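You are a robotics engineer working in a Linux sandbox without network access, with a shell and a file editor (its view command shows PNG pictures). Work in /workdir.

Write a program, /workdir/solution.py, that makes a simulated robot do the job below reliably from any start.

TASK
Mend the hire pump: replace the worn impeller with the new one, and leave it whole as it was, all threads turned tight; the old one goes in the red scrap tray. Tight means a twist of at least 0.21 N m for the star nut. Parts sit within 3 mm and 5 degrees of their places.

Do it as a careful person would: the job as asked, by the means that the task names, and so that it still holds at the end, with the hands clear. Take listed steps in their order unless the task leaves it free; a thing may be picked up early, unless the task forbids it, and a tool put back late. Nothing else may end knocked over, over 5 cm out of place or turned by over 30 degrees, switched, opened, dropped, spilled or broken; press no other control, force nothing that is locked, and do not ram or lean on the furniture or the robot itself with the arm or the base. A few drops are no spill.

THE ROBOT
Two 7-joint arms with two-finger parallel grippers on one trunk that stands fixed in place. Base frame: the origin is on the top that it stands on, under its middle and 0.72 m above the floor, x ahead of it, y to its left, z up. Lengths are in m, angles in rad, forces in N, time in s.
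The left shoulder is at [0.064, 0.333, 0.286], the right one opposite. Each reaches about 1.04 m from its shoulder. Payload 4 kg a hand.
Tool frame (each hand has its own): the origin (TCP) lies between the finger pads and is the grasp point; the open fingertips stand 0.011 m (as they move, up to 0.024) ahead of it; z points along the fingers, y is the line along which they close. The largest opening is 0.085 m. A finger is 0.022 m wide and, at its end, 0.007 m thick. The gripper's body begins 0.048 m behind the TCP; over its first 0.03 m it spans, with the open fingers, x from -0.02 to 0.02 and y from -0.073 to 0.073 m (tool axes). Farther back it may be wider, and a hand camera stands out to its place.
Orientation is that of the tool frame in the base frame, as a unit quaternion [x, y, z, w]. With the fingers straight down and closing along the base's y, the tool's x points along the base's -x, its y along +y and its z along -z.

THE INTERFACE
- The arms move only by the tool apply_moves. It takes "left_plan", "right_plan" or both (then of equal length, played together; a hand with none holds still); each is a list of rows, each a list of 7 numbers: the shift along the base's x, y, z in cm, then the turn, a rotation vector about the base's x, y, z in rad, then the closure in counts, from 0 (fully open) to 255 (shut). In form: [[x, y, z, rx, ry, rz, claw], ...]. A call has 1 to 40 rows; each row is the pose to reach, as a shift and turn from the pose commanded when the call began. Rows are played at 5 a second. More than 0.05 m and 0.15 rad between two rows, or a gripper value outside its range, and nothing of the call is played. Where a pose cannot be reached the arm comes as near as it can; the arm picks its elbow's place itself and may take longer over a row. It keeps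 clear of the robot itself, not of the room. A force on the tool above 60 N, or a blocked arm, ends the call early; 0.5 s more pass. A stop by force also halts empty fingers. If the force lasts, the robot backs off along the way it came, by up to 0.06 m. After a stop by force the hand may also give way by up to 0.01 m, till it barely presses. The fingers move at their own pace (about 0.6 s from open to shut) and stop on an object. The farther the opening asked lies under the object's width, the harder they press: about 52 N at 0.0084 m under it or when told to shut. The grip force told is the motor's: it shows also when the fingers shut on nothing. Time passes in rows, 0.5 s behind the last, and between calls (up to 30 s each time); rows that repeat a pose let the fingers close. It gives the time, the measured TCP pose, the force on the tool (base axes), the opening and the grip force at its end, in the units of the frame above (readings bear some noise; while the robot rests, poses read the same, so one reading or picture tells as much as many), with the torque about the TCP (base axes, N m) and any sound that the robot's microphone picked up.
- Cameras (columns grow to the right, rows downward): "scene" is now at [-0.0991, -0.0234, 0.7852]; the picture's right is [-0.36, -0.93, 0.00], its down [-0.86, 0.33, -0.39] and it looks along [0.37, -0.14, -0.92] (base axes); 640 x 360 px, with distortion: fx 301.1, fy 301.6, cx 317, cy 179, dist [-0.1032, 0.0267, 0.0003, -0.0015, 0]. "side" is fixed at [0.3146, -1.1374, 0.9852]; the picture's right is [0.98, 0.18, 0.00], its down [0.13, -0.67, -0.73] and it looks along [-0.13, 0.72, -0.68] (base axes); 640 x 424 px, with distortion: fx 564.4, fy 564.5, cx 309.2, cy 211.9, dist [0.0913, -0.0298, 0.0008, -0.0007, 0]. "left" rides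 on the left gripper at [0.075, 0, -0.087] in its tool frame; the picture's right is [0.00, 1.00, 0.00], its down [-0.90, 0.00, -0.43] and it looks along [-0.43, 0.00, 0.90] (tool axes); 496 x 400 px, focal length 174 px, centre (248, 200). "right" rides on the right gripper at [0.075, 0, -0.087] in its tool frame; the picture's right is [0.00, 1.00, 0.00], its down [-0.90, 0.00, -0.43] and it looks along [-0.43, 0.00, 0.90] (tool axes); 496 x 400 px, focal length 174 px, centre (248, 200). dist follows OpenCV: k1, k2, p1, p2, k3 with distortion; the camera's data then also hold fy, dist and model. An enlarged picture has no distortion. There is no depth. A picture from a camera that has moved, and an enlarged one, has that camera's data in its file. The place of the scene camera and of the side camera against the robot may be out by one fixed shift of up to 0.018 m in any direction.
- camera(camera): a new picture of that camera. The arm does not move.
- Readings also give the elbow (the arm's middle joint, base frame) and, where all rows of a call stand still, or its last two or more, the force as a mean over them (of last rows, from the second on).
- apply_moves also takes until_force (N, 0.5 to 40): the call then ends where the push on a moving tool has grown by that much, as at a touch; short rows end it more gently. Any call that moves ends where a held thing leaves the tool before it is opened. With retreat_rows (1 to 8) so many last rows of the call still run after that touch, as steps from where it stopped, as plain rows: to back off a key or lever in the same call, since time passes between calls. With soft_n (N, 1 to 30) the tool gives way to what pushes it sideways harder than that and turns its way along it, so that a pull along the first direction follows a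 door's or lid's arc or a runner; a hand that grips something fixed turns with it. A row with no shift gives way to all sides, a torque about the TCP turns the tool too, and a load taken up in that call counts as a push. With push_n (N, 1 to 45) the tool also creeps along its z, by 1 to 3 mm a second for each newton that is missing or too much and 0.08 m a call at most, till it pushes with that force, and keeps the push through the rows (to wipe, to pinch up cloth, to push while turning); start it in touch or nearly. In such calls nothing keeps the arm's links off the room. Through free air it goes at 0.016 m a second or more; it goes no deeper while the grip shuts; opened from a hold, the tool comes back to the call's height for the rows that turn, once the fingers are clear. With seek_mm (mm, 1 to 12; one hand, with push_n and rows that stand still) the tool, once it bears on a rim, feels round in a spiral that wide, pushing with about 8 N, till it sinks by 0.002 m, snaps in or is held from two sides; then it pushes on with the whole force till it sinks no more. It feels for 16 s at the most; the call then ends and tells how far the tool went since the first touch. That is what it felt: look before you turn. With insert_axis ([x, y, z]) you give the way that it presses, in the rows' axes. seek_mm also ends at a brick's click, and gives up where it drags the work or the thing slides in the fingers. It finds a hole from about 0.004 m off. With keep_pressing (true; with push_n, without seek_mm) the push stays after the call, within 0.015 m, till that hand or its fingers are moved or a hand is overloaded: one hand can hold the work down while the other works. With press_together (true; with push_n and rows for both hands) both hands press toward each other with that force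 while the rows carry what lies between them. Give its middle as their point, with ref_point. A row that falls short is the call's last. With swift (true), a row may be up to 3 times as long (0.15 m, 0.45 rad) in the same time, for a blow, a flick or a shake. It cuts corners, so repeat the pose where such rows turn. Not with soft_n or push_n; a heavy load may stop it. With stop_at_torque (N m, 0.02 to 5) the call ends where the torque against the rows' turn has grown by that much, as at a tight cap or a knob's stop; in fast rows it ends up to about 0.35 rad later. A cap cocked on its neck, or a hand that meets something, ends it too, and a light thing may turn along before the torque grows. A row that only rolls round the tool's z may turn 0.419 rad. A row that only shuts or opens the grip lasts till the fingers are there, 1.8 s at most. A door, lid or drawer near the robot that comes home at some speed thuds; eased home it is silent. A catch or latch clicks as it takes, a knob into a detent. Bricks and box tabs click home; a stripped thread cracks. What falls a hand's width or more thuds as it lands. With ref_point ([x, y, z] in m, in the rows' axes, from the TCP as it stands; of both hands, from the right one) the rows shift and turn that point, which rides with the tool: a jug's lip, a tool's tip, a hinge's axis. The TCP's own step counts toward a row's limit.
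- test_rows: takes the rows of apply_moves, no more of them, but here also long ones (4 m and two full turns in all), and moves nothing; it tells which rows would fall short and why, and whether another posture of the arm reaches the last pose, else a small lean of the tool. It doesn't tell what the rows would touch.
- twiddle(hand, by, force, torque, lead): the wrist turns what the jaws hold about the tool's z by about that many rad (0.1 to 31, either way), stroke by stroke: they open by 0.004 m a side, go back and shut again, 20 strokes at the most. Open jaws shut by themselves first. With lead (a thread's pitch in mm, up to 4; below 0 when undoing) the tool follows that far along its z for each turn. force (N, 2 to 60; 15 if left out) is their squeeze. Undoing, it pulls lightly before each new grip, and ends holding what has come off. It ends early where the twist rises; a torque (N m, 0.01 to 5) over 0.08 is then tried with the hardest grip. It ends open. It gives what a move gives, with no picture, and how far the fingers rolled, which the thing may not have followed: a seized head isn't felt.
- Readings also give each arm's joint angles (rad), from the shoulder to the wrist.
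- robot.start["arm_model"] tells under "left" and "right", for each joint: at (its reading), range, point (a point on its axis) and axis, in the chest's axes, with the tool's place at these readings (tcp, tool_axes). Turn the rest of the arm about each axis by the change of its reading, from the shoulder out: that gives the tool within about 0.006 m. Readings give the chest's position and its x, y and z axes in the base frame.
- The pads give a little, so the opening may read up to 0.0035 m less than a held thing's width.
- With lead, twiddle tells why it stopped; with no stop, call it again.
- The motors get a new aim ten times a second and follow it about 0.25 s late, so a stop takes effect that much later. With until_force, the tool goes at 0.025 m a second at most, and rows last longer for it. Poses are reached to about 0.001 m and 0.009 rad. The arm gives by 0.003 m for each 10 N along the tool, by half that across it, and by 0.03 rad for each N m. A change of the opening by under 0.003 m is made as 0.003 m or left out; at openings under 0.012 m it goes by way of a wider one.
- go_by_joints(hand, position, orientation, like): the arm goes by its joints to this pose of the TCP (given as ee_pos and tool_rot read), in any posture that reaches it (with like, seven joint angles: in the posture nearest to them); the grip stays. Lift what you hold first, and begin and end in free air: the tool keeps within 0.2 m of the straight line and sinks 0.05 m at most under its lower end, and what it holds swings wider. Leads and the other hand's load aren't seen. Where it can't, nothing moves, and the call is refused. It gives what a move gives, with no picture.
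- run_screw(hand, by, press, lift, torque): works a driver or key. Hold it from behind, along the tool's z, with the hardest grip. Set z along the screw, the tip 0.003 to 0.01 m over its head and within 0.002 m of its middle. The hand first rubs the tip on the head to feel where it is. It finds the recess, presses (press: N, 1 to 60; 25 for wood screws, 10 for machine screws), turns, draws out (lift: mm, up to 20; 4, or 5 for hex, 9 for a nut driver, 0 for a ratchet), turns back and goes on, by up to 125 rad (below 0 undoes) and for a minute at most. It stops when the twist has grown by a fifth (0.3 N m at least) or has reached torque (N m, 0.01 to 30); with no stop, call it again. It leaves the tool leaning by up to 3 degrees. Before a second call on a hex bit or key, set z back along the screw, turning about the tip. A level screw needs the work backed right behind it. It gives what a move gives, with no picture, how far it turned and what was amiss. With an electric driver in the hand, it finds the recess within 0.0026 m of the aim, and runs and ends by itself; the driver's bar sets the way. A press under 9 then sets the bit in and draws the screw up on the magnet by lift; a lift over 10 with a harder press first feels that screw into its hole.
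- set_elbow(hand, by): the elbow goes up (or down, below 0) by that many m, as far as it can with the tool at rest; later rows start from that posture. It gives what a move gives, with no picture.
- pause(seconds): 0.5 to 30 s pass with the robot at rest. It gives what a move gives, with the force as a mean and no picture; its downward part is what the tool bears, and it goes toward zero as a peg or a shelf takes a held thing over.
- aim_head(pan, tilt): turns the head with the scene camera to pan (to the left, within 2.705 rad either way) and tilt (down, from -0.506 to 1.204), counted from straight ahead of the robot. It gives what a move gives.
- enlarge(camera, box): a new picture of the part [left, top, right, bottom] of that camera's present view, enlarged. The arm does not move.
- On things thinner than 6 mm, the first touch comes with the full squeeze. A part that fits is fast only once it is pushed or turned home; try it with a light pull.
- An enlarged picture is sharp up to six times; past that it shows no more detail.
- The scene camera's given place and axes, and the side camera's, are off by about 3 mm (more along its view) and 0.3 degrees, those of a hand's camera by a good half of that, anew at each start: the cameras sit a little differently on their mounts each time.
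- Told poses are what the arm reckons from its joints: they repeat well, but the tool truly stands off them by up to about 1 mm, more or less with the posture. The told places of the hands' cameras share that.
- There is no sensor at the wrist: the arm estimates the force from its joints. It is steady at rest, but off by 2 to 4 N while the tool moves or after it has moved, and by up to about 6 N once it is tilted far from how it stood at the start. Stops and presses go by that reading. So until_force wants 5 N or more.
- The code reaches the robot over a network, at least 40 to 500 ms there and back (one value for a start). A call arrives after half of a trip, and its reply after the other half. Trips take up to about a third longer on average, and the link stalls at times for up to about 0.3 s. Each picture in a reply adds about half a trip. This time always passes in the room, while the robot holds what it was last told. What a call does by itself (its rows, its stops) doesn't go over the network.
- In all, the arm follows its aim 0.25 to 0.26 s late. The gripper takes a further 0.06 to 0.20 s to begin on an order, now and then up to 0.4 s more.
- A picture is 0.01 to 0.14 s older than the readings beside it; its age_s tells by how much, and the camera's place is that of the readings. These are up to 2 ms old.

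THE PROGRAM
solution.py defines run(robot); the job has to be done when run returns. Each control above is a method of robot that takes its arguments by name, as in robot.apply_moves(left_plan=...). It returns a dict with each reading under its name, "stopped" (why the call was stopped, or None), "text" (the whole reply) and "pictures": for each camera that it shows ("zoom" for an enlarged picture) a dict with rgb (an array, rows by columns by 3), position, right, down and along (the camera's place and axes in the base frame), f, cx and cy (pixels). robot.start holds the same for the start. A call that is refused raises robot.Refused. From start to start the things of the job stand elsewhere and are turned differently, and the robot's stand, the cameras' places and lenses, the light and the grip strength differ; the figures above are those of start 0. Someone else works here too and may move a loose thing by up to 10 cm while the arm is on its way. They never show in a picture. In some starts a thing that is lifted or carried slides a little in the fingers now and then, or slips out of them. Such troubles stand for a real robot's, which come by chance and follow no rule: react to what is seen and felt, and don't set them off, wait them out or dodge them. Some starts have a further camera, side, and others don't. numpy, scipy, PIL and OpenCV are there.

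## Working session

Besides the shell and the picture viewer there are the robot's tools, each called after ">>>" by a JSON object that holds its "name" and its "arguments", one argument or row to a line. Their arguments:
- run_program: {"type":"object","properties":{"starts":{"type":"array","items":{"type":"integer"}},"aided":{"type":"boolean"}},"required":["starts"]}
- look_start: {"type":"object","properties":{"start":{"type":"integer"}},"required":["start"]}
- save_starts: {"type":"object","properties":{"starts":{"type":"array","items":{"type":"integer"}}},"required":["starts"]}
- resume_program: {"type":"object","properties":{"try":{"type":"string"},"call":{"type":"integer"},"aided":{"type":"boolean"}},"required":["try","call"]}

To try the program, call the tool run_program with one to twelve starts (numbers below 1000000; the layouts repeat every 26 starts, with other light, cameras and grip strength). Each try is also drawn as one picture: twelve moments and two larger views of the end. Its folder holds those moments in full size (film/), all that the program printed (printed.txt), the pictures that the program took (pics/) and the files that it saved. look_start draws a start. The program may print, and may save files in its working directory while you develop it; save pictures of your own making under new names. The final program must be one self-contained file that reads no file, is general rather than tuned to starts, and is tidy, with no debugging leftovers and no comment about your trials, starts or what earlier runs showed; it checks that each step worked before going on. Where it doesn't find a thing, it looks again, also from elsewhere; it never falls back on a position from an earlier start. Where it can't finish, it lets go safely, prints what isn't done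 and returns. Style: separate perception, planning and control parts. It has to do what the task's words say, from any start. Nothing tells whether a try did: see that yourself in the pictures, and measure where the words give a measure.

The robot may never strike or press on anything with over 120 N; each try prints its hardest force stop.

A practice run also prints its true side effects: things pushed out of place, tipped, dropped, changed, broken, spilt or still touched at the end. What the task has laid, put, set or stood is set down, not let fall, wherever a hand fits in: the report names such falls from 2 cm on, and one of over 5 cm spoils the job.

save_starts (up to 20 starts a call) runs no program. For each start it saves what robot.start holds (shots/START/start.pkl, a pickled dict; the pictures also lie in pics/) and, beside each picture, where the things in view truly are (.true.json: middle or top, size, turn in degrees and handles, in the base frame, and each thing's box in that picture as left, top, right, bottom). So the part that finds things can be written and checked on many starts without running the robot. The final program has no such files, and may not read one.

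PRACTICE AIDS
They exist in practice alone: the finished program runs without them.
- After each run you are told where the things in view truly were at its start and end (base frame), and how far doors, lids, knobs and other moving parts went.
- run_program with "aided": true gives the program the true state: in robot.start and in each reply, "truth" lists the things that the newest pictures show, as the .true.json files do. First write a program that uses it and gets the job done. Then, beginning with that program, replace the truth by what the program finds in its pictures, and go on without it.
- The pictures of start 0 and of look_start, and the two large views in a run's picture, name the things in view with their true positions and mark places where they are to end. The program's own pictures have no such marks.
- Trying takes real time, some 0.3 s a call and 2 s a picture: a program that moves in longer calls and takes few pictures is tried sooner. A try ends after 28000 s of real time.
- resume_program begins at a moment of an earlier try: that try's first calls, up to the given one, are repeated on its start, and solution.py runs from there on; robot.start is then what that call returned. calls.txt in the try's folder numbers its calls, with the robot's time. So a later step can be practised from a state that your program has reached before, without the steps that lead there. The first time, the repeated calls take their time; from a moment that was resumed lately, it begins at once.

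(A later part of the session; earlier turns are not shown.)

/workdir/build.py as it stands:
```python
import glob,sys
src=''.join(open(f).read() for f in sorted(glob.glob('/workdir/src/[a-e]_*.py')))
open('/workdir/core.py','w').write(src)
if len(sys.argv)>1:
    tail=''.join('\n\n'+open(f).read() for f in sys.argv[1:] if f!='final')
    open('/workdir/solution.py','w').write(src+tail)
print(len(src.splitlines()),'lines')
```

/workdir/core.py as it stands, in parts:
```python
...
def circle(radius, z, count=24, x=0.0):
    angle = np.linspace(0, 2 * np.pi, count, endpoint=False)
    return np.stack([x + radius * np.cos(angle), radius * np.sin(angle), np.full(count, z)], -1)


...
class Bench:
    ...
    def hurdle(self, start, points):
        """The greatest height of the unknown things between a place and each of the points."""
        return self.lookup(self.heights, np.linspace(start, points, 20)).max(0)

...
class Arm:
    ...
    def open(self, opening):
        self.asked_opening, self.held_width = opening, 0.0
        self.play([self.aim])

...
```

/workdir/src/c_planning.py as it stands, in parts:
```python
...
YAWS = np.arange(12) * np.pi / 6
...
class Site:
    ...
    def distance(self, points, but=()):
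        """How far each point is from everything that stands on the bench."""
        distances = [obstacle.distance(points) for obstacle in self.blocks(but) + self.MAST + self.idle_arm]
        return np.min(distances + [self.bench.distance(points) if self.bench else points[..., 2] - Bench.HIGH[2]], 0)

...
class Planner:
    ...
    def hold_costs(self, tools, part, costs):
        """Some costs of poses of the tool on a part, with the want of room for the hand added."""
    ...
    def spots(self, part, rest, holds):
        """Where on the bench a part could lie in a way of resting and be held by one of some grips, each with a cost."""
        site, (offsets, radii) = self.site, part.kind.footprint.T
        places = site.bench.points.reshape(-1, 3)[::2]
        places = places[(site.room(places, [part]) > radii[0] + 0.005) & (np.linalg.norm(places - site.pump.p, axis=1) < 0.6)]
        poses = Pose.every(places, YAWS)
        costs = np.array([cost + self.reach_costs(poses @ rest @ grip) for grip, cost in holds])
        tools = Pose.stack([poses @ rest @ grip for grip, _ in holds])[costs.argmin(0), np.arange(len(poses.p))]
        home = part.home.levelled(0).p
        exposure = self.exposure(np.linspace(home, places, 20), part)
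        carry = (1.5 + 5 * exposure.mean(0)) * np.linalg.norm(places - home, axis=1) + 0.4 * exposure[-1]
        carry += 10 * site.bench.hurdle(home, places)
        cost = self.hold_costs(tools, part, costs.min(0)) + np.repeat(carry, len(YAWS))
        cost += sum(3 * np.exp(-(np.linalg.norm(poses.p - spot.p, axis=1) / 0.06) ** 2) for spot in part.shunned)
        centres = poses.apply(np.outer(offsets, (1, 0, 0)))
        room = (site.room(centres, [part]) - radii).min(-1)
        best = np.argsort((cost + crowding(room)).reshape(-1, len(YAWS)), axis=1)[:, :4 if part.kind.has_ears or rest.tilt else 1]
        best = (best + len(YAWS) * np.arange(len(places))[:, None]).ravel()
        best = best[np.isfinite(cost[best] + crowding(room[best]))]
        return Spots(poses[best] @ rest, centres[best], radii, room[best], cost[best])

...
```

View /workdir/pics/m.png

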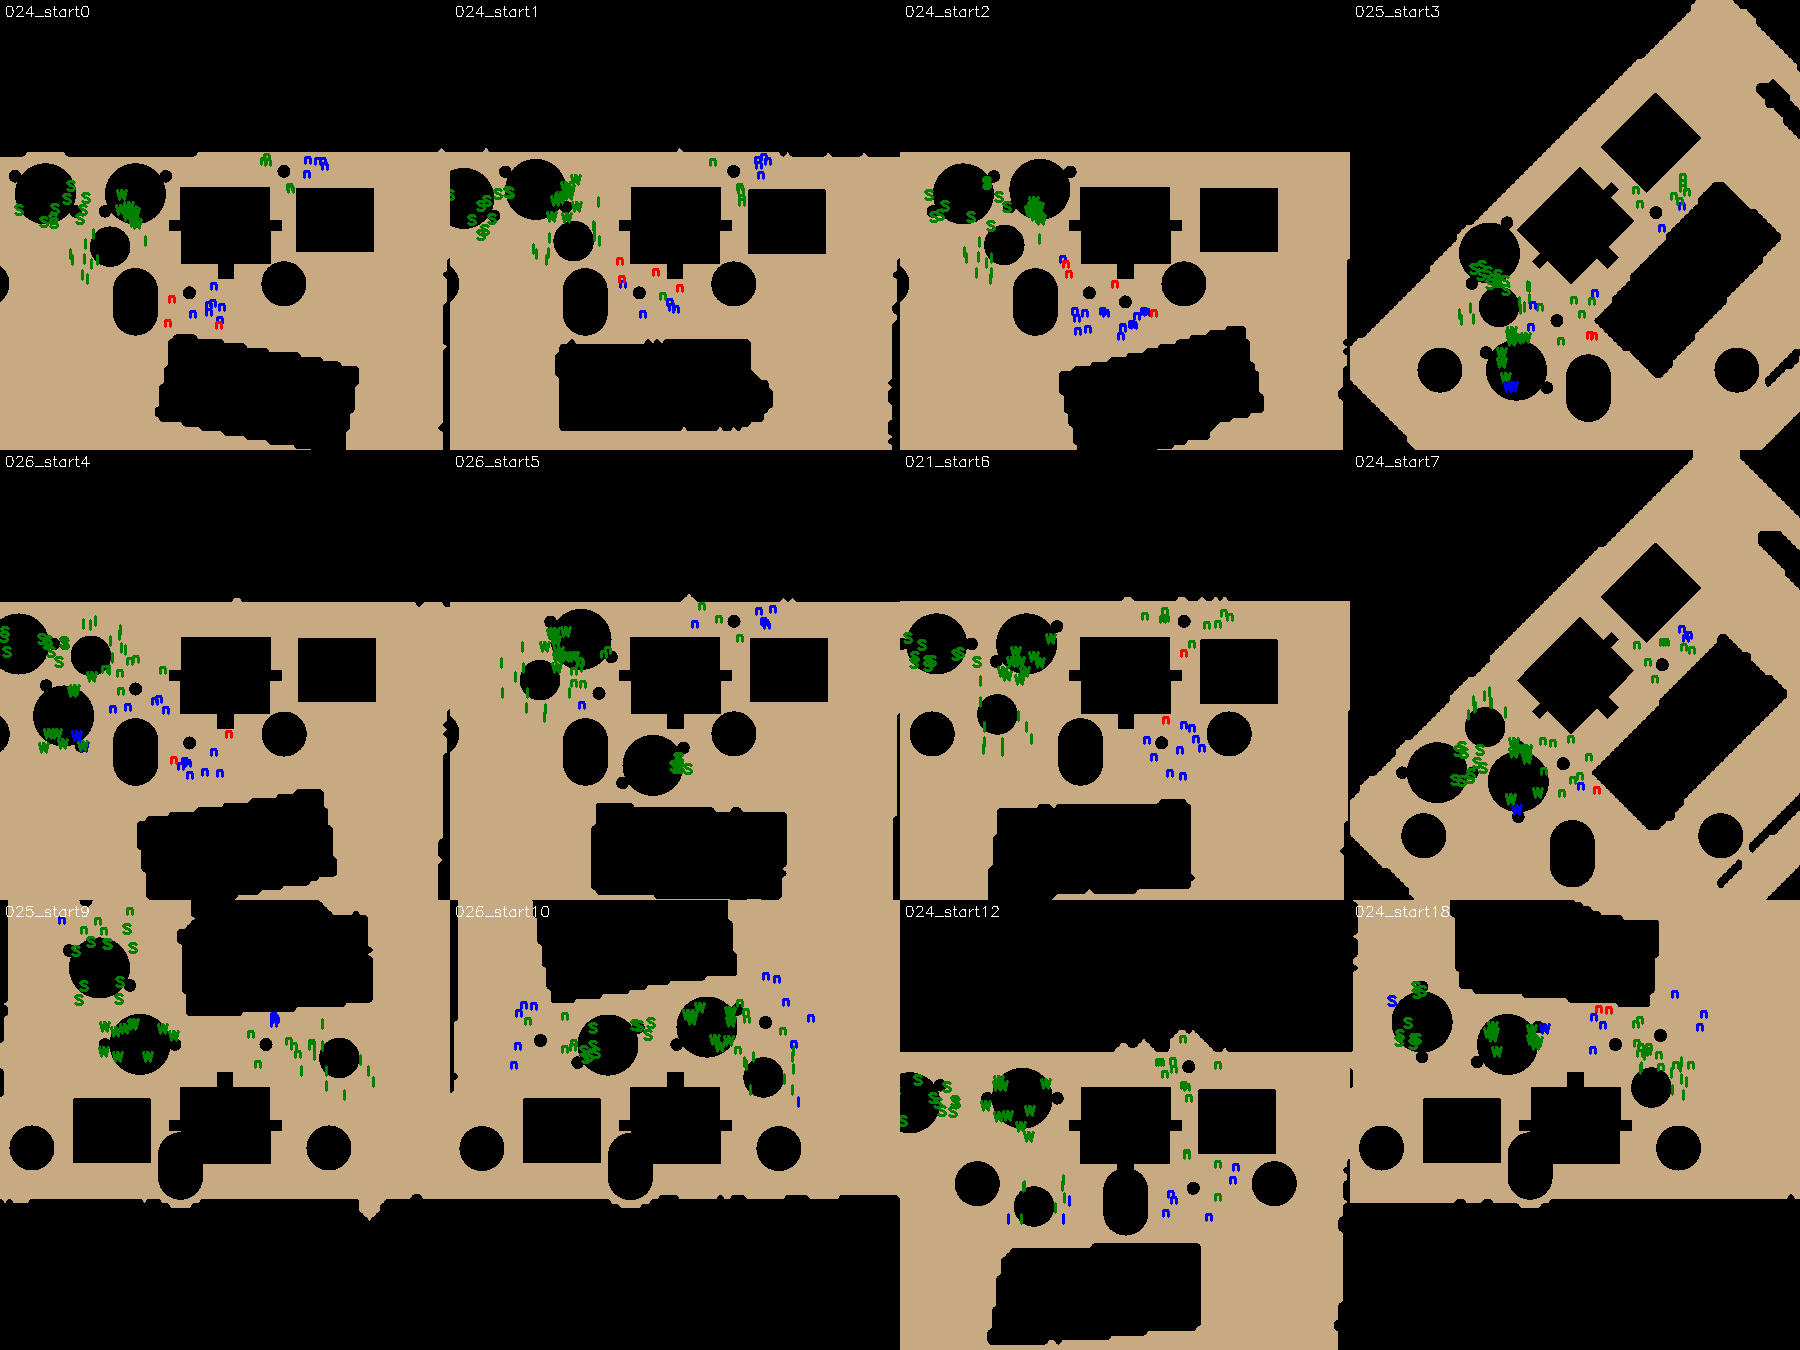

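```bash
cd /workdir && python3 - <<'E'
p='src/c_planning.py'; s=open(p).read()
s=s.replace('''        carry += 10 * site.bench.hurdle(home, places)
        cost = self.hold_costs(tools, part, costs.min(0)) + np.repeat(carry, len(YAWS))
''','''        carry += 10 * site.bench.hurdle(home, places)
        hemmed = np.clip(1 - site.distance(places[:, None] + circle(0.07, 0.1, 8), [part]) / 0.07, 0, 1).mean(1)
        cost = self.hold_costs(tools, part, costs.min(0)) + np.repeat(carry + 3 * hemmed, len(YAWS))
''')
open(p,'w').write(s)
E
python3 build.py; time python3 t24.py 024_start0 024_start1 024_start2 025_start3 026_start4 026_start5 021_start6 024_start7 025_start9 026_start10 024_start12 024_start18 2>&1 | tail -20
```

```text
1928 lines
024_start1 fail/relay/n 0/0/10 0/0/10 0/0/10 4/6/10 0/0/10
024_start0 fail/relay/n 0/0/10 0/0/10 0/0/10 0/5/10 3/7/10
025_start3 fail/relay/n 0/0/10 0/3/10 0/0/10 0/1/10 1/4/10
024_start2 fail/relay/n 0/0/10 0/0/10 0/0/10 0/6/10 2/7/10
026_start4 fail/relay/n 0/0/10 0/3/10 0/0/10 1/9/10 0/0/10
026_start5 fail/relay/n 0/0/10 0/0/10 0/0/10 0/3/10 3/6/10
024_start7 fail/relay/n 0/0/10 0/1/10 0/0/10 0/4/10 0/3/10
021_start6 fail/relay/n 0/0/10 0/0/10 0/0/10 1/0/10 1/9/10
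025_start9 fail/relay/n 0/0/10 0/0/10 0/0/10 0/0/10 0/0/10
026_start10 fail/relay/n 0/1/10 0/0/10 0/0/10 0/4/10 0/2/10
024_start12 fail/relay/n 0/3/10 0/0/10 0/0/10 0/0/10 0/6/10
024_start18 fail/relay/n 0/0/10 0/0/10 0/1/10 0/4/10 0/1/10
real	4m24.416s
user	8m7.437s
sys	0m1.716s
```

View /workdir/pics/m.png

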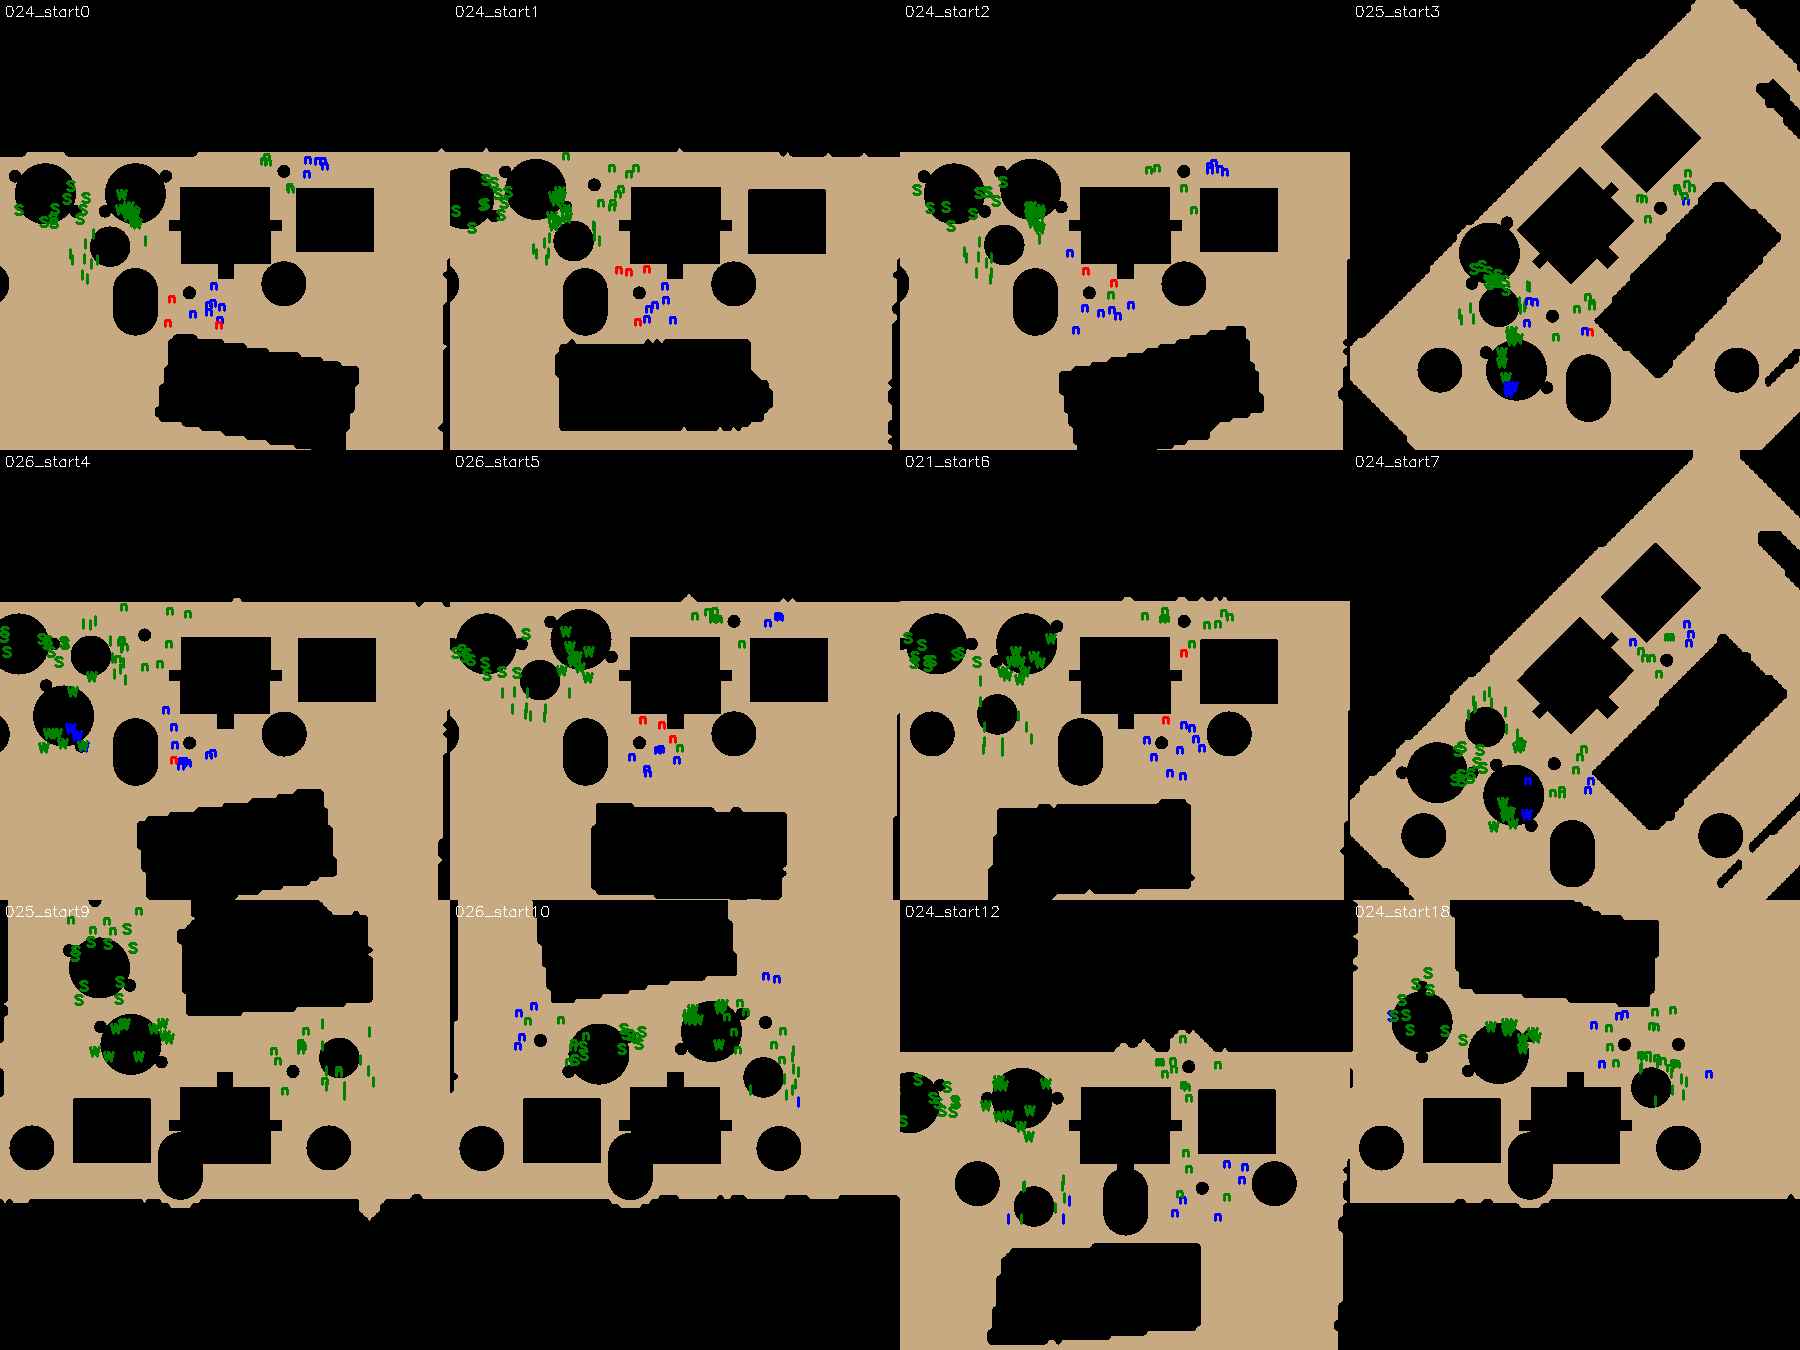

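```bash
cd /workdir && python3 build.py src/x_dev.py && python3 -c "import ast;ast.parse(open('solution.py').read())"
```

```text
1928 lines
```

>>> {"name": "run_program", "arguments": {
  "starts": [11,13,14,16,19,20,21,22,23,24,4,5],
  "aided": true
}}

```text
start 11: the program ran to its end; ended at 772 s after 501 calls; force stops 0; side effects: wj scrap was pushed out of place; picture: runs/029_start11/film.png
truly, at the start (base frame, m): wear plate middle [0.417, -0.007, 0.146], turned 135.0 degrees; strainer middle [0.417, -0.007, 0.163], turned 135.0 degrees; new impeller middle [0.23, 0.19, 0.018], turned -107.0 degrees; star nut middle [0.472, -0.062, 0.155], turned 135.0 degrees; star nut middle [0.362, 0.048, 0.155], turned 135.0 degrees; scrap top [0.601, -0.177, 0.004], turned 135.0 degrees; leaflet middle [0.324, -0.271, 0.133], turned 151.0 degrees
truly, at the end (base frame, m): wear plate middle [0.19, 0.029, 0.012], turned 60.0 degrees; strainer middle [0.08, 0.159, 0.024], turned 30.0 degrees; new impeller middle [0.391, 0.009, 0.135], turned -161.0 degrees; star nut middle [0.6, -0.021, 0.012], turned -123.0 degrees; star nut middle [0.351, 0.188, 0.012], turned 176.0 degrees; worn impeller middle [0.645, -0.204, 0.022], turned 99.0 degrees; scrap top [0.661, -0.208, 0.004], turned 151.0 degrees; leaflet middle [0.324, -0.271, 0.133], turned 151.0 degrees
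truly, parts that move: way bar (green end pushed in: it drives in; red: o slides from -5 (shut) to 5 (open) mm: 5 at the start, 5 to 5 on the way, 5 at the end
#270 put the worn impeller in the scrap tray: it slipped out of the fingers
#305 put the worn impeller in the scrap tray: there is no free way for the hand
#363 fit the new impeller: the new impeller does not sit in its place
#382 fit the new impeller: neither hand can move the new impeller
#394 fit the new impeller: neither hand can move the new impeller
#412 fit the new impeller: neither hand can move the new impeller
#430 fit the new impeller: neither hand can move the new impeller
#448 fit the new impeller: neither hand can move the new impeller
#466 fit the new impeller: neither hand can move the new impeller
#484 fit the new impeller: neither hand can move the new impeller
#501 Not done: fit the new impeller; press the new impeller home; refit the wear plate; refit the strainer; screw a star nut tight; scr
clock 771 real 860

start 13: the program ran to its end; ended at 723 s after 486 calls; force stops 0; side effects: wj scrap was pushed out of place; picture: runs/029_start13/film.png
truly, at the start (base frame, m): wear plate middle [0.417, -0.007, 0.146], turned 135.0 degrees; strainer middle [0.417, -0.007, 0.163], turned 135.0 degrees; new impeller middle [0.296, 0.158, 0.018], turned 73.0 degrees; star nut middle [0.472, -0.062, 0.155], turned 135.0 degrees; star nut middle [0.362, 0.048, 0.155], turned 135.0 degrees; scrap top [0.601, -0.177, 0.004], turned 135.0 degrees; leaflet middle [0.228, -0.185, 0.133], turned 140.0 degrees
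truly, at the end (base frame, m): wear plate middle [0.161, 0.102, 0.014], turned -47.0 degrees; strainer middle [0.23, 0.29, 0.024], turned 90.0 degrees; new impeller middle [0.417, -0.007, 0.132], turned -7.0 degrees; star nut middle [0.45, -0.189, 0.012], turned -143.0 degrees; star nut middle [0.17, 0.157, 0.013], turned -45.0 degrees; worn impeller middle [0.632, -0.243, 0.022], turned 13.0 degrees; scrap top [0.647, -0.251, 0.004], turned 150.0 degrees; leaflet middle [0.225, -0.189, 0.133], turned 141.0 degrees
truly, parts that move: way bar (green end pushed in: it drives in; red: o slides from -5 (shut) to 5 (open) mm: 5 at the start, 5 to 5 on the way, 5 at the end
#268 put the worn impeller in the scrap tray: it slipped out of the fingers
#314 put the worn impeller in the scrap tray: the worn impeller is not where it was put
#420 refit the wear plate: it slipped out of the fingers
#445 refit the wear plate: neither hand can move the wear plate
#451 refit the wear plate: neither hand can move the wear plate
#457 refit the wear plate: neither hand can move the wear plate
#463 refit the wear plate: neither hand can move the wear plate
#469 refit the wear plate: neither hand can move the wear plate
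#475 refit the wear plate: neither hand can move the wear plate
#481 refit the wear plate: neither hand can move the wear plate
#486 Not done: refit the wear plate; refit the strainer; screw a star nut tight; screw a star nut tight; take the hand away
clock 722 real 825

start 14: the program ran to its end; ended at 742 s after 489 calls; force stops 0; side effects: wj knob on the floor; wj scrap was pushed out of place; picture: runs/029_start14/film.png
truly, at the start (base frame, m): wear plate middle [0.417, -0.007, 0.146], turned 135.0 degrees; strainer middle [0.417, -0.007, 0.163], turned 135.0 degrees; new impeller middle [0.275, 0.14, 0.018], turned 180.0 degrees; star nut middle [0.472, -0.062, 0.155], turned 135.0 degrees; star nut middle [0.362, 0.048, 0.155], turned 135.0 degrees; scrap top [0.601, -0.177, 0.004], turned 135.0 degrees; leaflet middle [0.27, -0.183, 0.133], turned 146.0 degrees; red scrap tray middle [0.601, -0.177, 0.015], turned 135.0 degrees
truly, at the end (base frame, m): wear plate middle [0.111, 0.129, 0.012], turned 30.0 degrees; strainer middle [0.221, 0.281, 0.024], turned 90.0 degrees; new impeller middle [0.383, 0.023, 0.153], turned -142.0 degrees; star nut middle [-0.613, -0.831, -0.705], turned -147.0 degrees; star nut middle [0.209, 0.051, 0.012], turned -115.0 degrees; worn impeller middle [0.589, -0.16, 0.018], turned 120.0 degrees; scrap top [0.722, -0.31, 0.004], turned 117.0 degrees; leaflet middle [0.27, -0.183, 0.133], turned 146.0 degrees
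truly, parts that move: way bar (green end pushed in: it drives in; red: o slides from -5 (shut) to 5 (open) mm: 5 at the start, 5 to 5 on the way, 5 at the end
#273 put the worn impeller in the scrap tray: it slipped out of the fingers
#332 fit the new impeller: it slipped out of the fingers
#355 fit the new impeller: the fingers did not close on it
#388 fit the new impeller: neither hand can move the new impeller
#406 fit the new impeller: neither hand can move the new impeller
#424 fit the new impeller: neither hand can move the new impeller
#442 fit the new impeller: neither hand can move the new impeller
#460 fit the new impeller: neither hand can move the new impeller
#472 fit the new impeller: neither hand can move the new impeller
#489 Not done: fit the new impeller; press the new impeller home; refit the wear plate; refit the strainer; screw a star nut tight; scr
clock 742 real 807

start 16: the program ran to its end; ended at 648 s after 388 calls; force stops 0; side effects: wj impeller worn was dropped, not set down; picture: runs/029_start16/film.png
truly, at the start (base frame, m): wear plate middle [0.417, -0.007, 0.146], turned 135.0 degrees; strainer middle [0.417, -0.007, 0.163], turned 135.0 degrees; new impeller middle [0.265, 0.159, 0.018], turned -118.0 degrees; star nut middle [0.472, -0.062, 0.155], turned 135.0 degrees; star nut middle [0.362, 0.048, 0.155], turned 135.0 degrees; scrap top [0.601, -0.177, 0.004], turned 135.0 degrees; leaflet middle [0.24, -0.211, 0.133], turned 147.0 degrees
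truly, at the end (base frame, m): wear plate middle [0.07, 0.17, 0.012], turned 30.0 degrees; strainer middle [0.19, 0.029, 0.024], turned 150.0 degrees; new impeller middle [0.202, 0.193, 0.018], turned -118.0 degrees; star nut middle [0.599, -0.013, 0.012], turned -141.0 degrees; star nut middle [0.359, 0.199, 0.012], turned -156.0 degrees; worn impeller middle [0.418, -0.115, 0.028], turned -141.0 degrees; scrap top [0.606, -0.186, 0.004], turned 135.0 degrees; leaflet middle [0.24, -0.211, 0.133], turned 147.0 degrees; red scrap tray middle [0.606, -0.186, 0.015], turned 135.0 degrees
truly, parts that move: way bar (green end pushed in: it drives in; red: o slides from -5 (shut) to 5 (open) mm: 5 at the start, 5 to 5 on the way, 5 at the end
#234 take off the strainer: something is in the way
#241 take off the strainer: something is in the way
#269 take off the wear plate: something is in the way
#276 take off the wear plate: something is in the way
#297 put the worn impeller in the scrap tray: it slipped out of the fingers
#334 put the worn impeller in the scrap tray: it slipped out of the fingers
#353 put the worn impeller in the scrap tray: neither hand can move the worn impeller
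#359 put the worn impeller in the scrap tray: neither hand can move the worn impeller
#365 put the worn impeller in the scrap tray: neither hand can move the worn impeller
#371 put the worn impeller in the scrap tray: neither hand can move the worn impeller
#377 put the worn impeller in the scrap tray: neither hand can move the worn impeller
#383 put the worn impeller in the scrap tray: neither hand can move the worn impeller
#388 Not done: put the worn impeller in the scrap tray; fit the new impeller; press the new impeller home; refit the wear plate; refit 
clock 647 real 760

start 19: the program ran to its end; ended at 534 s after 328 calls; force stops 0; side effects: wj impeller worn was dropped, not set down; picture: runs/029_start19/film.png
truly, at the start (base frame, m): wear plate middle [0.417, -0.007, 0.146], turned 135.0 degrees; strainer middle [0.417, -0.007, 0.163], turned 135.0 degrees; new impeller middle [0.294, 0.196, 0.018], turned -132.0 degrees; star nut middle [0.472, -0.062, 0.155], turned 135.0 degrees; star nut middle [0.362, 0.048, 0.155], turned 135.0 degrees; scrap top [0.601, -0.177, 0.004], turned 135.0 degrees; leaflet middle [0.309, -0.304, 0.133], turned 131.0 degrees
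truly, at the end (base frame, m): wear plate middle [0.19, 0.009, 0.012], turned 60.0 degrees; strainer middle [0.12, 0.159, 0.024], turned 30.0 degrees; new impeller middle [0.294, 0.196, 0.018], turned -132.0 degrees; star nut middle [0.45, -0.211, 0.012], turned -154.0 degrees; star nut middle [0.04, -0.14, 0.012], turned 72.0 degrees; worn impeller middle [0.591, -0.032, 0.022], turned -6.0 degrees; scrap top [0.601, -0.177, 0.004], turned 135.0 degrees; leaflet middle [0.309, -0.304, 0.133], turned 131.0 degrees; red scrap tray middle [0.601, -0.177, 0.015], turned 135.0 degrees
truly, parts that move: way bar (green end pushed in: it drives in; red: o slides from -5 (shut) to 5 (open) mm: 5 at the start, 5 to 5 on the way, 5 at the end
#267 put the worn impeller in the scrap tray: it slipped out of the fingers
#287 put the worn impeller in the scrap tray: neither hand can move the worn impeller
#293 put the worn impeller in the scrap tray: neither hand can move the worn impeller
#299 put the worn impeller in the scrap tray: neither hand can move the worn impeller
#305 put the worn impeller in the scrap tray: neither hand can move the worn impeller
#311 put the worn impeller in the scrap tray: neither hand can move the worn impeller
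#317 put the worn impeller in the scrap tray: neither hand can move the worn impeller
#323 put the worn impeller in the scrap tray: neither hand can move the worn impeller
#328 Not done: put the worn impeller in the scrap tray; fit the new impeller; press the new impeller home; refit the wear plate; refit 
clock 533 real 622

start 20: the program ran to its end; ended at 615 s after 326 calls; force stops 0; side effects: wj scrap was pushed out of place; wj impeller worn was dropped, not set down; picture: runs/029_start20/film.png
truly, at the start (base frame, m): wear plate middle [0.417, -0.007, 0.146], turned 135.0 degrees; strainer middle [0.417, -0.007, 0.163], turned 135.0 degrees; new impeller middle [0.168, 0.086, 0.018], turned 141.0 degrees; star nut middle [0.472, -0.062, 0.155], turned 135.0 degrees; star nut middle [0.362, 0.048, 0.155], turned 135.0 degrees; scrap top [0.601, -0.177, 0.004], turned 135.0 degrees; leaflet middle [0.291, -0.247, 0.133], turned 127.0 degrees
truly, at the end (base frame, m): wear plate middle [0.311, 0.189, 0.012], turned 90.0 degrees; strainer middle [0.21, 0.311, 0.024], turned 90.0 degrees; new impeller middle [0.168, 0.086, 0.018], turned 141.0 degrees; star nut middle [0.407, -0.222, 0.013], turned -63.0 degrees; star nut middle [0.259, 0.059, 0.012], turned 5.0 degrees; worn impeller middle [0.452, -0.218, 0.019], turned 48.0 degrees; scrap top [0.663, -0.232, 0.004], turned 123.0 degrees; leaflet middle [0.291, -0.247, 0.133], turned 127.0 degrees
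truly, parts that move: way bar (green end pushed in: it drives in; red: o slides from -5 (shut) to 5 (open) mm: 5 at the start, 5 to 5 on the way, 5 at the end
#268 put the worn impeller in the scrap tray: it slipped out of the fingers
#285 put the worn impeller in the scrap tray: neither hand can move the worn impeller
#291 put the worn impeller in the scrap tray: neither hand can move the worn impeller
#297 put the worn impeller in the scrap tray: neither hand can move the worn impeller
#303 put the worn impeller in the scrap tray: neither hand can move the worn impeller
#309 put the worn impeller in the scrap tray: neither hand can move the worn impeller
#315 put the worn impeller in the scrap tray: neither hand can move the worn impeller
#321 put the worn impeller in the scrap tray: neither hand can move the worn impeller
#326 Not done: put the worn impeller in the scrap tray; fit the new impeller; press the new impeller home; refit the wear plate; refit 
clock 614 real 704

start 21: the program ran to its end; ended at 1200 s after 635 calls; force stops 0; side effects: wj impeller worn was dropped, not set down; picture: runs/029_start21/film.png
truly, at the start (base frame, m): wear plate middle [0.417, -0.007, 0.146], turned 135.0 degrees; strainer middle [0.417, -0.007, 0.163], turned 135.0 degrees; new impeller middle [0.22, 0.143, 0.018], turned 107.0 degrees; star nut middle [0.472, -0.062, 0.155], turned 135.0 degrees; star nut middle [0.362, 0.048, 0.155], turned 135.0 degrees; scrap top [0.601, -0.177, 0.004], turned 135.0 degrees; leaflet middle [0.291, -0.236, 0.133], turned 147.0 degrees
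truly, at the end (base frame, m): wear plate middle [0.33, 0.19, 0.012], turned 90.0 degrees; strainer middle [0.22, 0.3, 0.024], turned 90.0 degrees; new impeller middle [0.22, 0.143, 0.018], turned 107.0 degrees; star nut middle [0.12, 0.08, 0.012], turned -158.0 degrees; star nut middle [0.19, 0.03, 0.012], turned -141.0 degrees; worn impeller middle [0.535, -0.088, 0.022], turned -149.0 degrees; scrap top [0.625, -0.196, 0.004], turned 132.0 degrees; leaflet middle [0.291, -0.236, 0.133], turned 147.0 degrees
truly, parts that move: way bar (green end pushed in: it drives in; red: o slides from -5 (shut) to 5 (open) mm: 5 at the start, 5 to 5 on the way, 5 at the end
#268 put the worn impeller in the scrap tray: it slipped out of the fingers
#335 put the worn impeller in the scrap tray: the worn impeller is nowhere to be seen
#412 put the worn impeller in the scrap tray: the worn impeller is nowhere to be seen
#485 put the worn impeller in the scrap tray: the worn impeller is nowhere to be seen
#559 put the worn impeller in the scrap tray: the worn impeller is nowhere to be seen
#618 put the worn impeller in the scrap tray: neither hand can move the worn impeller
#624 put the worn impeller in the scrap tray: neither hand can move the worn impeller
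#630 put the worn impeller in the scrap tray: neither hand can move the worn impeller
#635 Not done: put the worn impeller in the scrap tray; fit the new impeller; press the new impeller home; refit the wear plate; refit 
clock 1199 real 1157

start 22: the program ran to its end; ended at 1614 s after 941 calls; force stops 0; side effects: wj impeller worn on the floor; wj scrap was pushed out of place; wj impeller worn was dropped, not set down; picture: runs/029_start22/film.png
truly, at the start (base frame, m): wear plate middle [0.417, -0.007, 0.146], turned 135.0 degrees; strainer middle [0.417, -0.007, 0.163], turned 135.0 degrees; new impeller middle [0.186, 0.148, 0.018], turned -56.0 degrees; star nut middle [0.472, -0.062, 0.155], turned 135.0 degrees; star nut middle [0.362, 0.048, 0.155], turned 135.0 degrees; scrap top [0.601, -0.177, 0.004], turned 135.0 degrees; leaflet middle [0.236, -0.17, 0.133], turned 138.0 degrees
truly, at the end (base frame, m): wear plate middle [0.32, 0.199, 0.012], turned 90.0 degrees; strainer middle [0.52, -0.341, 0.024], turned 0.0 degrees; new impeller middle [0.186, 0.148, 0.018], turned -56.0 degrees; star nut middle [0.602, -0.021, 0.012], turned -123.0 degrees; star nut middle [0.232, 0.05, 0.012], turned -92.0 degrees; scrap top [0.653, -0.235, 0.004], turned 111.0 degrees; leaflet middle [0.236, -0.17, 0.133], turned 138.0 degrees; electric cross screwdriver middle [0.024, -0.909, 0.159], turned -45.0 degrees; leaflet middle [-0.107, -0.531, 0.133], turned -45.0 degrees; way bar (green end pushed in: it drives in; red: o middle [0.021, -0.913, 0.108], slid to 0.005 (shut -0.005, open 0.005)
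truly, parts that move: way bar (green end pushed in: it drives in; red: o slides from -5 (shut) to 5 (open) mm: 5 at the start, 5 to 5 on the way, 5 at the end
#268 put the worn impeller in the scrap tray: it slipped out of the fingers
#369 put the worn impeller in the scrap tray: the worn impeller is nowhere to be seen
#459 put the worn impeller in the scrap tray: the worn impeller is nowhere to be seen
#546 put the worn impeller in the scrap tray: the worn impeller is nowhere to be seen
#631 put the worn impeller in the scrap tray: the worn impeller is nowhere to be seen
#732 put the worn impeller in the scrap tray: the worn impeller is nowhere to be seen
#833 put the worn impeller in the scrap tray: the worn impeller is nowhere to be seen
#936 put the worn impeller in the scrap tray: the worn impeller is nowhere to be seen
#941 Not done: put the worn impeller in the scrap tray; fit the new impeller; press the new impeller home; refit the wear plate; refit 
clock 1613 real 1479

start 23: the program ran to its end; ended at 1259 s after 795 calls; force stops 0; side effects: none; picture: runs/029_start23/film.png
truly, at the start (base frame, m): wear plate middle [0.11, -0.1, 0.146], turned -90.0 degrees; strainer middle [0.11, -0.1, 0.163], turned -90.0 degrees; new impeller middle [0.192, -0.322, 0.018], turned 107.0 degrees; star nut middle [0.11, -0.022, 0.155], turned -90.0 degrees; star nut middle [0.11, -0.178, 0.155], turned -90.0 degrees; scrap top [0.1, 0.15, 0.004], turned -90.0 degrees; leaflet middle [0.503, -0.119, 0.133], turned -89.0 degrees
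truly, at the end (base frame, m): wear plate middle [0.11, -0.101, 0.146], turned -90.0 degrees; strainer middle [0.111, -0.1, 0.163], turned -90.0 degrees; new impeller middle [0.11, -0.1, 0.132], turned -61.0 degrees; star nut middle [0.11, -0.022, 0.155], turned -18.0 degrees; star nut middle [0.11, -0.178, 0.155], turned -138.0 degrees; worn impeller middle [0.102, 0.132, 0.022], turned 61.0 degrees; scrap top [0.1, 0.15, 0.004], turned -90.0 degrees; red scrap tray middle [0.1, 0.15, 0.015], turned -90.0 degrees
#285 take off the wear plate: it slipped out of the fingers
#362 fit the new impeller: it slipped out of the fingers
#795 The pump has its new impeller and is whole and tight; the worn one lies in the scrap tray.
clock 1258 real 1452

start 24: the program ran to its end; ended at 1393 s after 988 calls; force stops 0; side effects: wj impeller worn was dropped, not set down; picture: runs/029_start24/film.png
truly, at the start (base frame, m): wear plate middle [0.417, -0.007, 0.146], turned 135.0 degrees; strainer middle [0.417, -0.007, 0.163], turned 135.0 degrees; new impeller middle [0.269, 0.257, 0.018], turned 150.0 degrees; star nut middle [0.472, -0.062, 0.155], turned 135.0 degrees; star nut middle [0.362, 0.048, 0.155], turned 135.0 degrees; scrap top [0.601, -0.177, 0.004], turned 135.0 degrees; leaflet middle [0.326, -0.268, 0.133], turned 144.0 degrees
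truly, at the end (base frame, m): wear plate middle [0.21, 0.07, 0.012], turned 30.0 degrees; strainer middle [0.09, 0.17, 0.024], turned 30.0 degrees; new impeller middle [0.269, 0.257, 0.018], turned 150.0 degrees; star nut middle [0.15, -0.03, 0.012], turned -172.0 degrees; star nut middle [0.35, 0.17, 0.012], turned 168.0 degrees; worn impeller middle [0.579, -0.076, 0.035], turned -121.0 degrees; scrap top [0.616, -0.198, 0.004], turned 130.0 degrees; leaflet middle [0.326, -0.268, 0.133], turned 144.0 degrees; electric cross screwdriver middle [0.024, -0.909, 0.159], turned -45.0 degrees; leaflet middle [-0.107, -0.531, 0.133], turned -45.0 degrees; way bar (green end pushed in: it drives in; red: o middle [0.021, -0.913, 0.108], slid to 0.005 (shut -0.005, open 0.005); red scrap tray middle [0.616, -0.198, 0.015], turned 130.0 degrees
truly, parts that move: way bar (green end pushed in: it drives in; red: o slides from -5 (shut) to 5 (open) mm: 5 at the start, 5 to 5 on the way, 5 at the end
#269 put the worn impeller in the scrap tray: it slipped out of the fingers
#361 put the worn impeller in the scrap tray: the worn impeller is nowhere to be seen
#455 put the worn impeller in the scrap tray: the worn impeller is nowhere to be seen
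#559 put the worn impeller in the scrap tray: the worn impeller is nowhere to be seen
#654 put the worn impeller in the scrap tray: the worn impeller is nowhere to be seen
#755 put the worn impeller in the scrap tray: the worn impeller is nowhere to be seen
#883 put the worn impeller in the scrap tray: the worn impeller is nowhere to be seen
#983 put the worn impeller in the scrap tray: the worn impeller is nowhere to be seen
#988 Not done: put the worn impeller in the scrap tray; fit the new impeller; press the new impeller home; refit the wear plate; refit 
clock 1393 real 1364

start 4: the program ran to its end; ended at 571 s after 344 calls; force stops 0; side effects: wj impeller worn was dropped, not set down; picture: runs/029_start4/film.png
truly, at the start (base frame, m): wear plate middle [0.19, -0.2, 0.146], turned 90.0 degrees; strainer middle [0.19, -0.2, 0.163], turned 90.0 degrees; new impeller middle [0.235, 0.097, 0.018], turned -10.0 degrees; star nut middle [0.19, -0.278, 0.155], turned 90.0 degrees; star nut middle [0.19, -0.122, 0.155], turned 90.0 degrees; scrap top [0.2, -0.45, 0.004], turned 90.0 degrees
truly, at the end (base frame, m): wear plate middle [0.1, 0.16, 0.012], turned 30.0 degrees; strainer middle [0.26, 0.26, 0.024], turned 90.0 degrees; new impeller middle [0.235, 0.097, 0.018], turned -10.0 degrees; star nut middle [0.04, -0.121, 0.012], turned -4.0 degrees; star nut middle [0.281, -0.021, 0.012], turned 109.0 degrees; worn impeller middle [0.241, -0.267, 0.038], turned 155.0 degrees; scrap top [0.185, -0.631, 0.004], turned 67.0 degrees
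#285 put the worn impeller in the scrap tray: it slipped out of the fingers
#303 put the worn impeller in the scrap tray: neither hand can move the worn impeller
#309 put the worn impeller in the scrap tray: neither hand can move the worn impeller
#315 put the worn impeller in the scrap tray: neither hand can move the worn impeller
#321 put the worn impeller in the scrap tray: neither hand can move the worn impeller
#327 put the worn impeller in the scrap tray: neither hand can move the worn impeller
#333 put the worn impeller in the scrap tray: neither hand can move the worn impeller
#339 put the worn impeller in the scrap tray: neither hand can move the worn impeller
#344 Not done: put the worn impeller in the scrap tray; fit the new impeller; press the new impeller home; refit the wear plate; refit 
clock 570 real 675

start 5: the program ran to its end; ended at 681 s after 418 calls; force stops 0; side effects: none; picture: runs/029_start5/film.png
truly, at the start (base frame, m): wear plate middle [0.19, -0.2, 0.146], turned 90.0 degrees; strainer middle [0.19, -0.2, 0.163], turned 90.0 degrees; new impeller middle [0.179, 0.1, 0.018], turned 112.0 degrees; star nut middle [0.19, -0.278, 0.155], turned 90.0 degrees; star nut middle [0.19, -0.122, 0.155], turned 90.0 degrees; scrap top [0.2, -0.45, 0.004], turned 90.0 degrees
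truly, at the end (base frame, m): wear plate middle [0.271, 0.01, 0.012], turned 60.0 degrees; strainer middle [0.261, 0.22, 0.024], turned 90.0 degrees; new impeller middle [0.183, -0.204, 0.152], turned -119.0 degrees; star nut middle [0.313, -0.33, 0.012], turned 117.0 degrees; star nut middle [0.041, -0.121, 0.012], turned 53.0 degrees; worn impeller middle [0.199, -0.47, 0.022], turned 148.0 degrees; scrap top [0.197, -0.452, 0.004], turned 89.0 degrees
#285 put the worn impeller in the scrap tray: it slipped out of the fingers
#364 fit the new impeller: the new impeller does not sit in its place
#377 fit the new impeller: neither hand can move the new impeller
#383 fit the new impeller: neither hand can move the new impeller
#389 fit the new impeller: neither hand can move the new impeller
#395 fit the new impeller: neither hand can move the new impeller
#401 fit the new impeller: neither hand can move the new impeller
#407 fit the new impeller: neither hand can move the new impeller
#413 fit the new impeller: neither hand can move the new impeller
#418 Not done: fit the new impeller; press the new impeller home; refit the wear plate; refit the strainer; screw a star nut tight; scr
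clock 680 real 766
```

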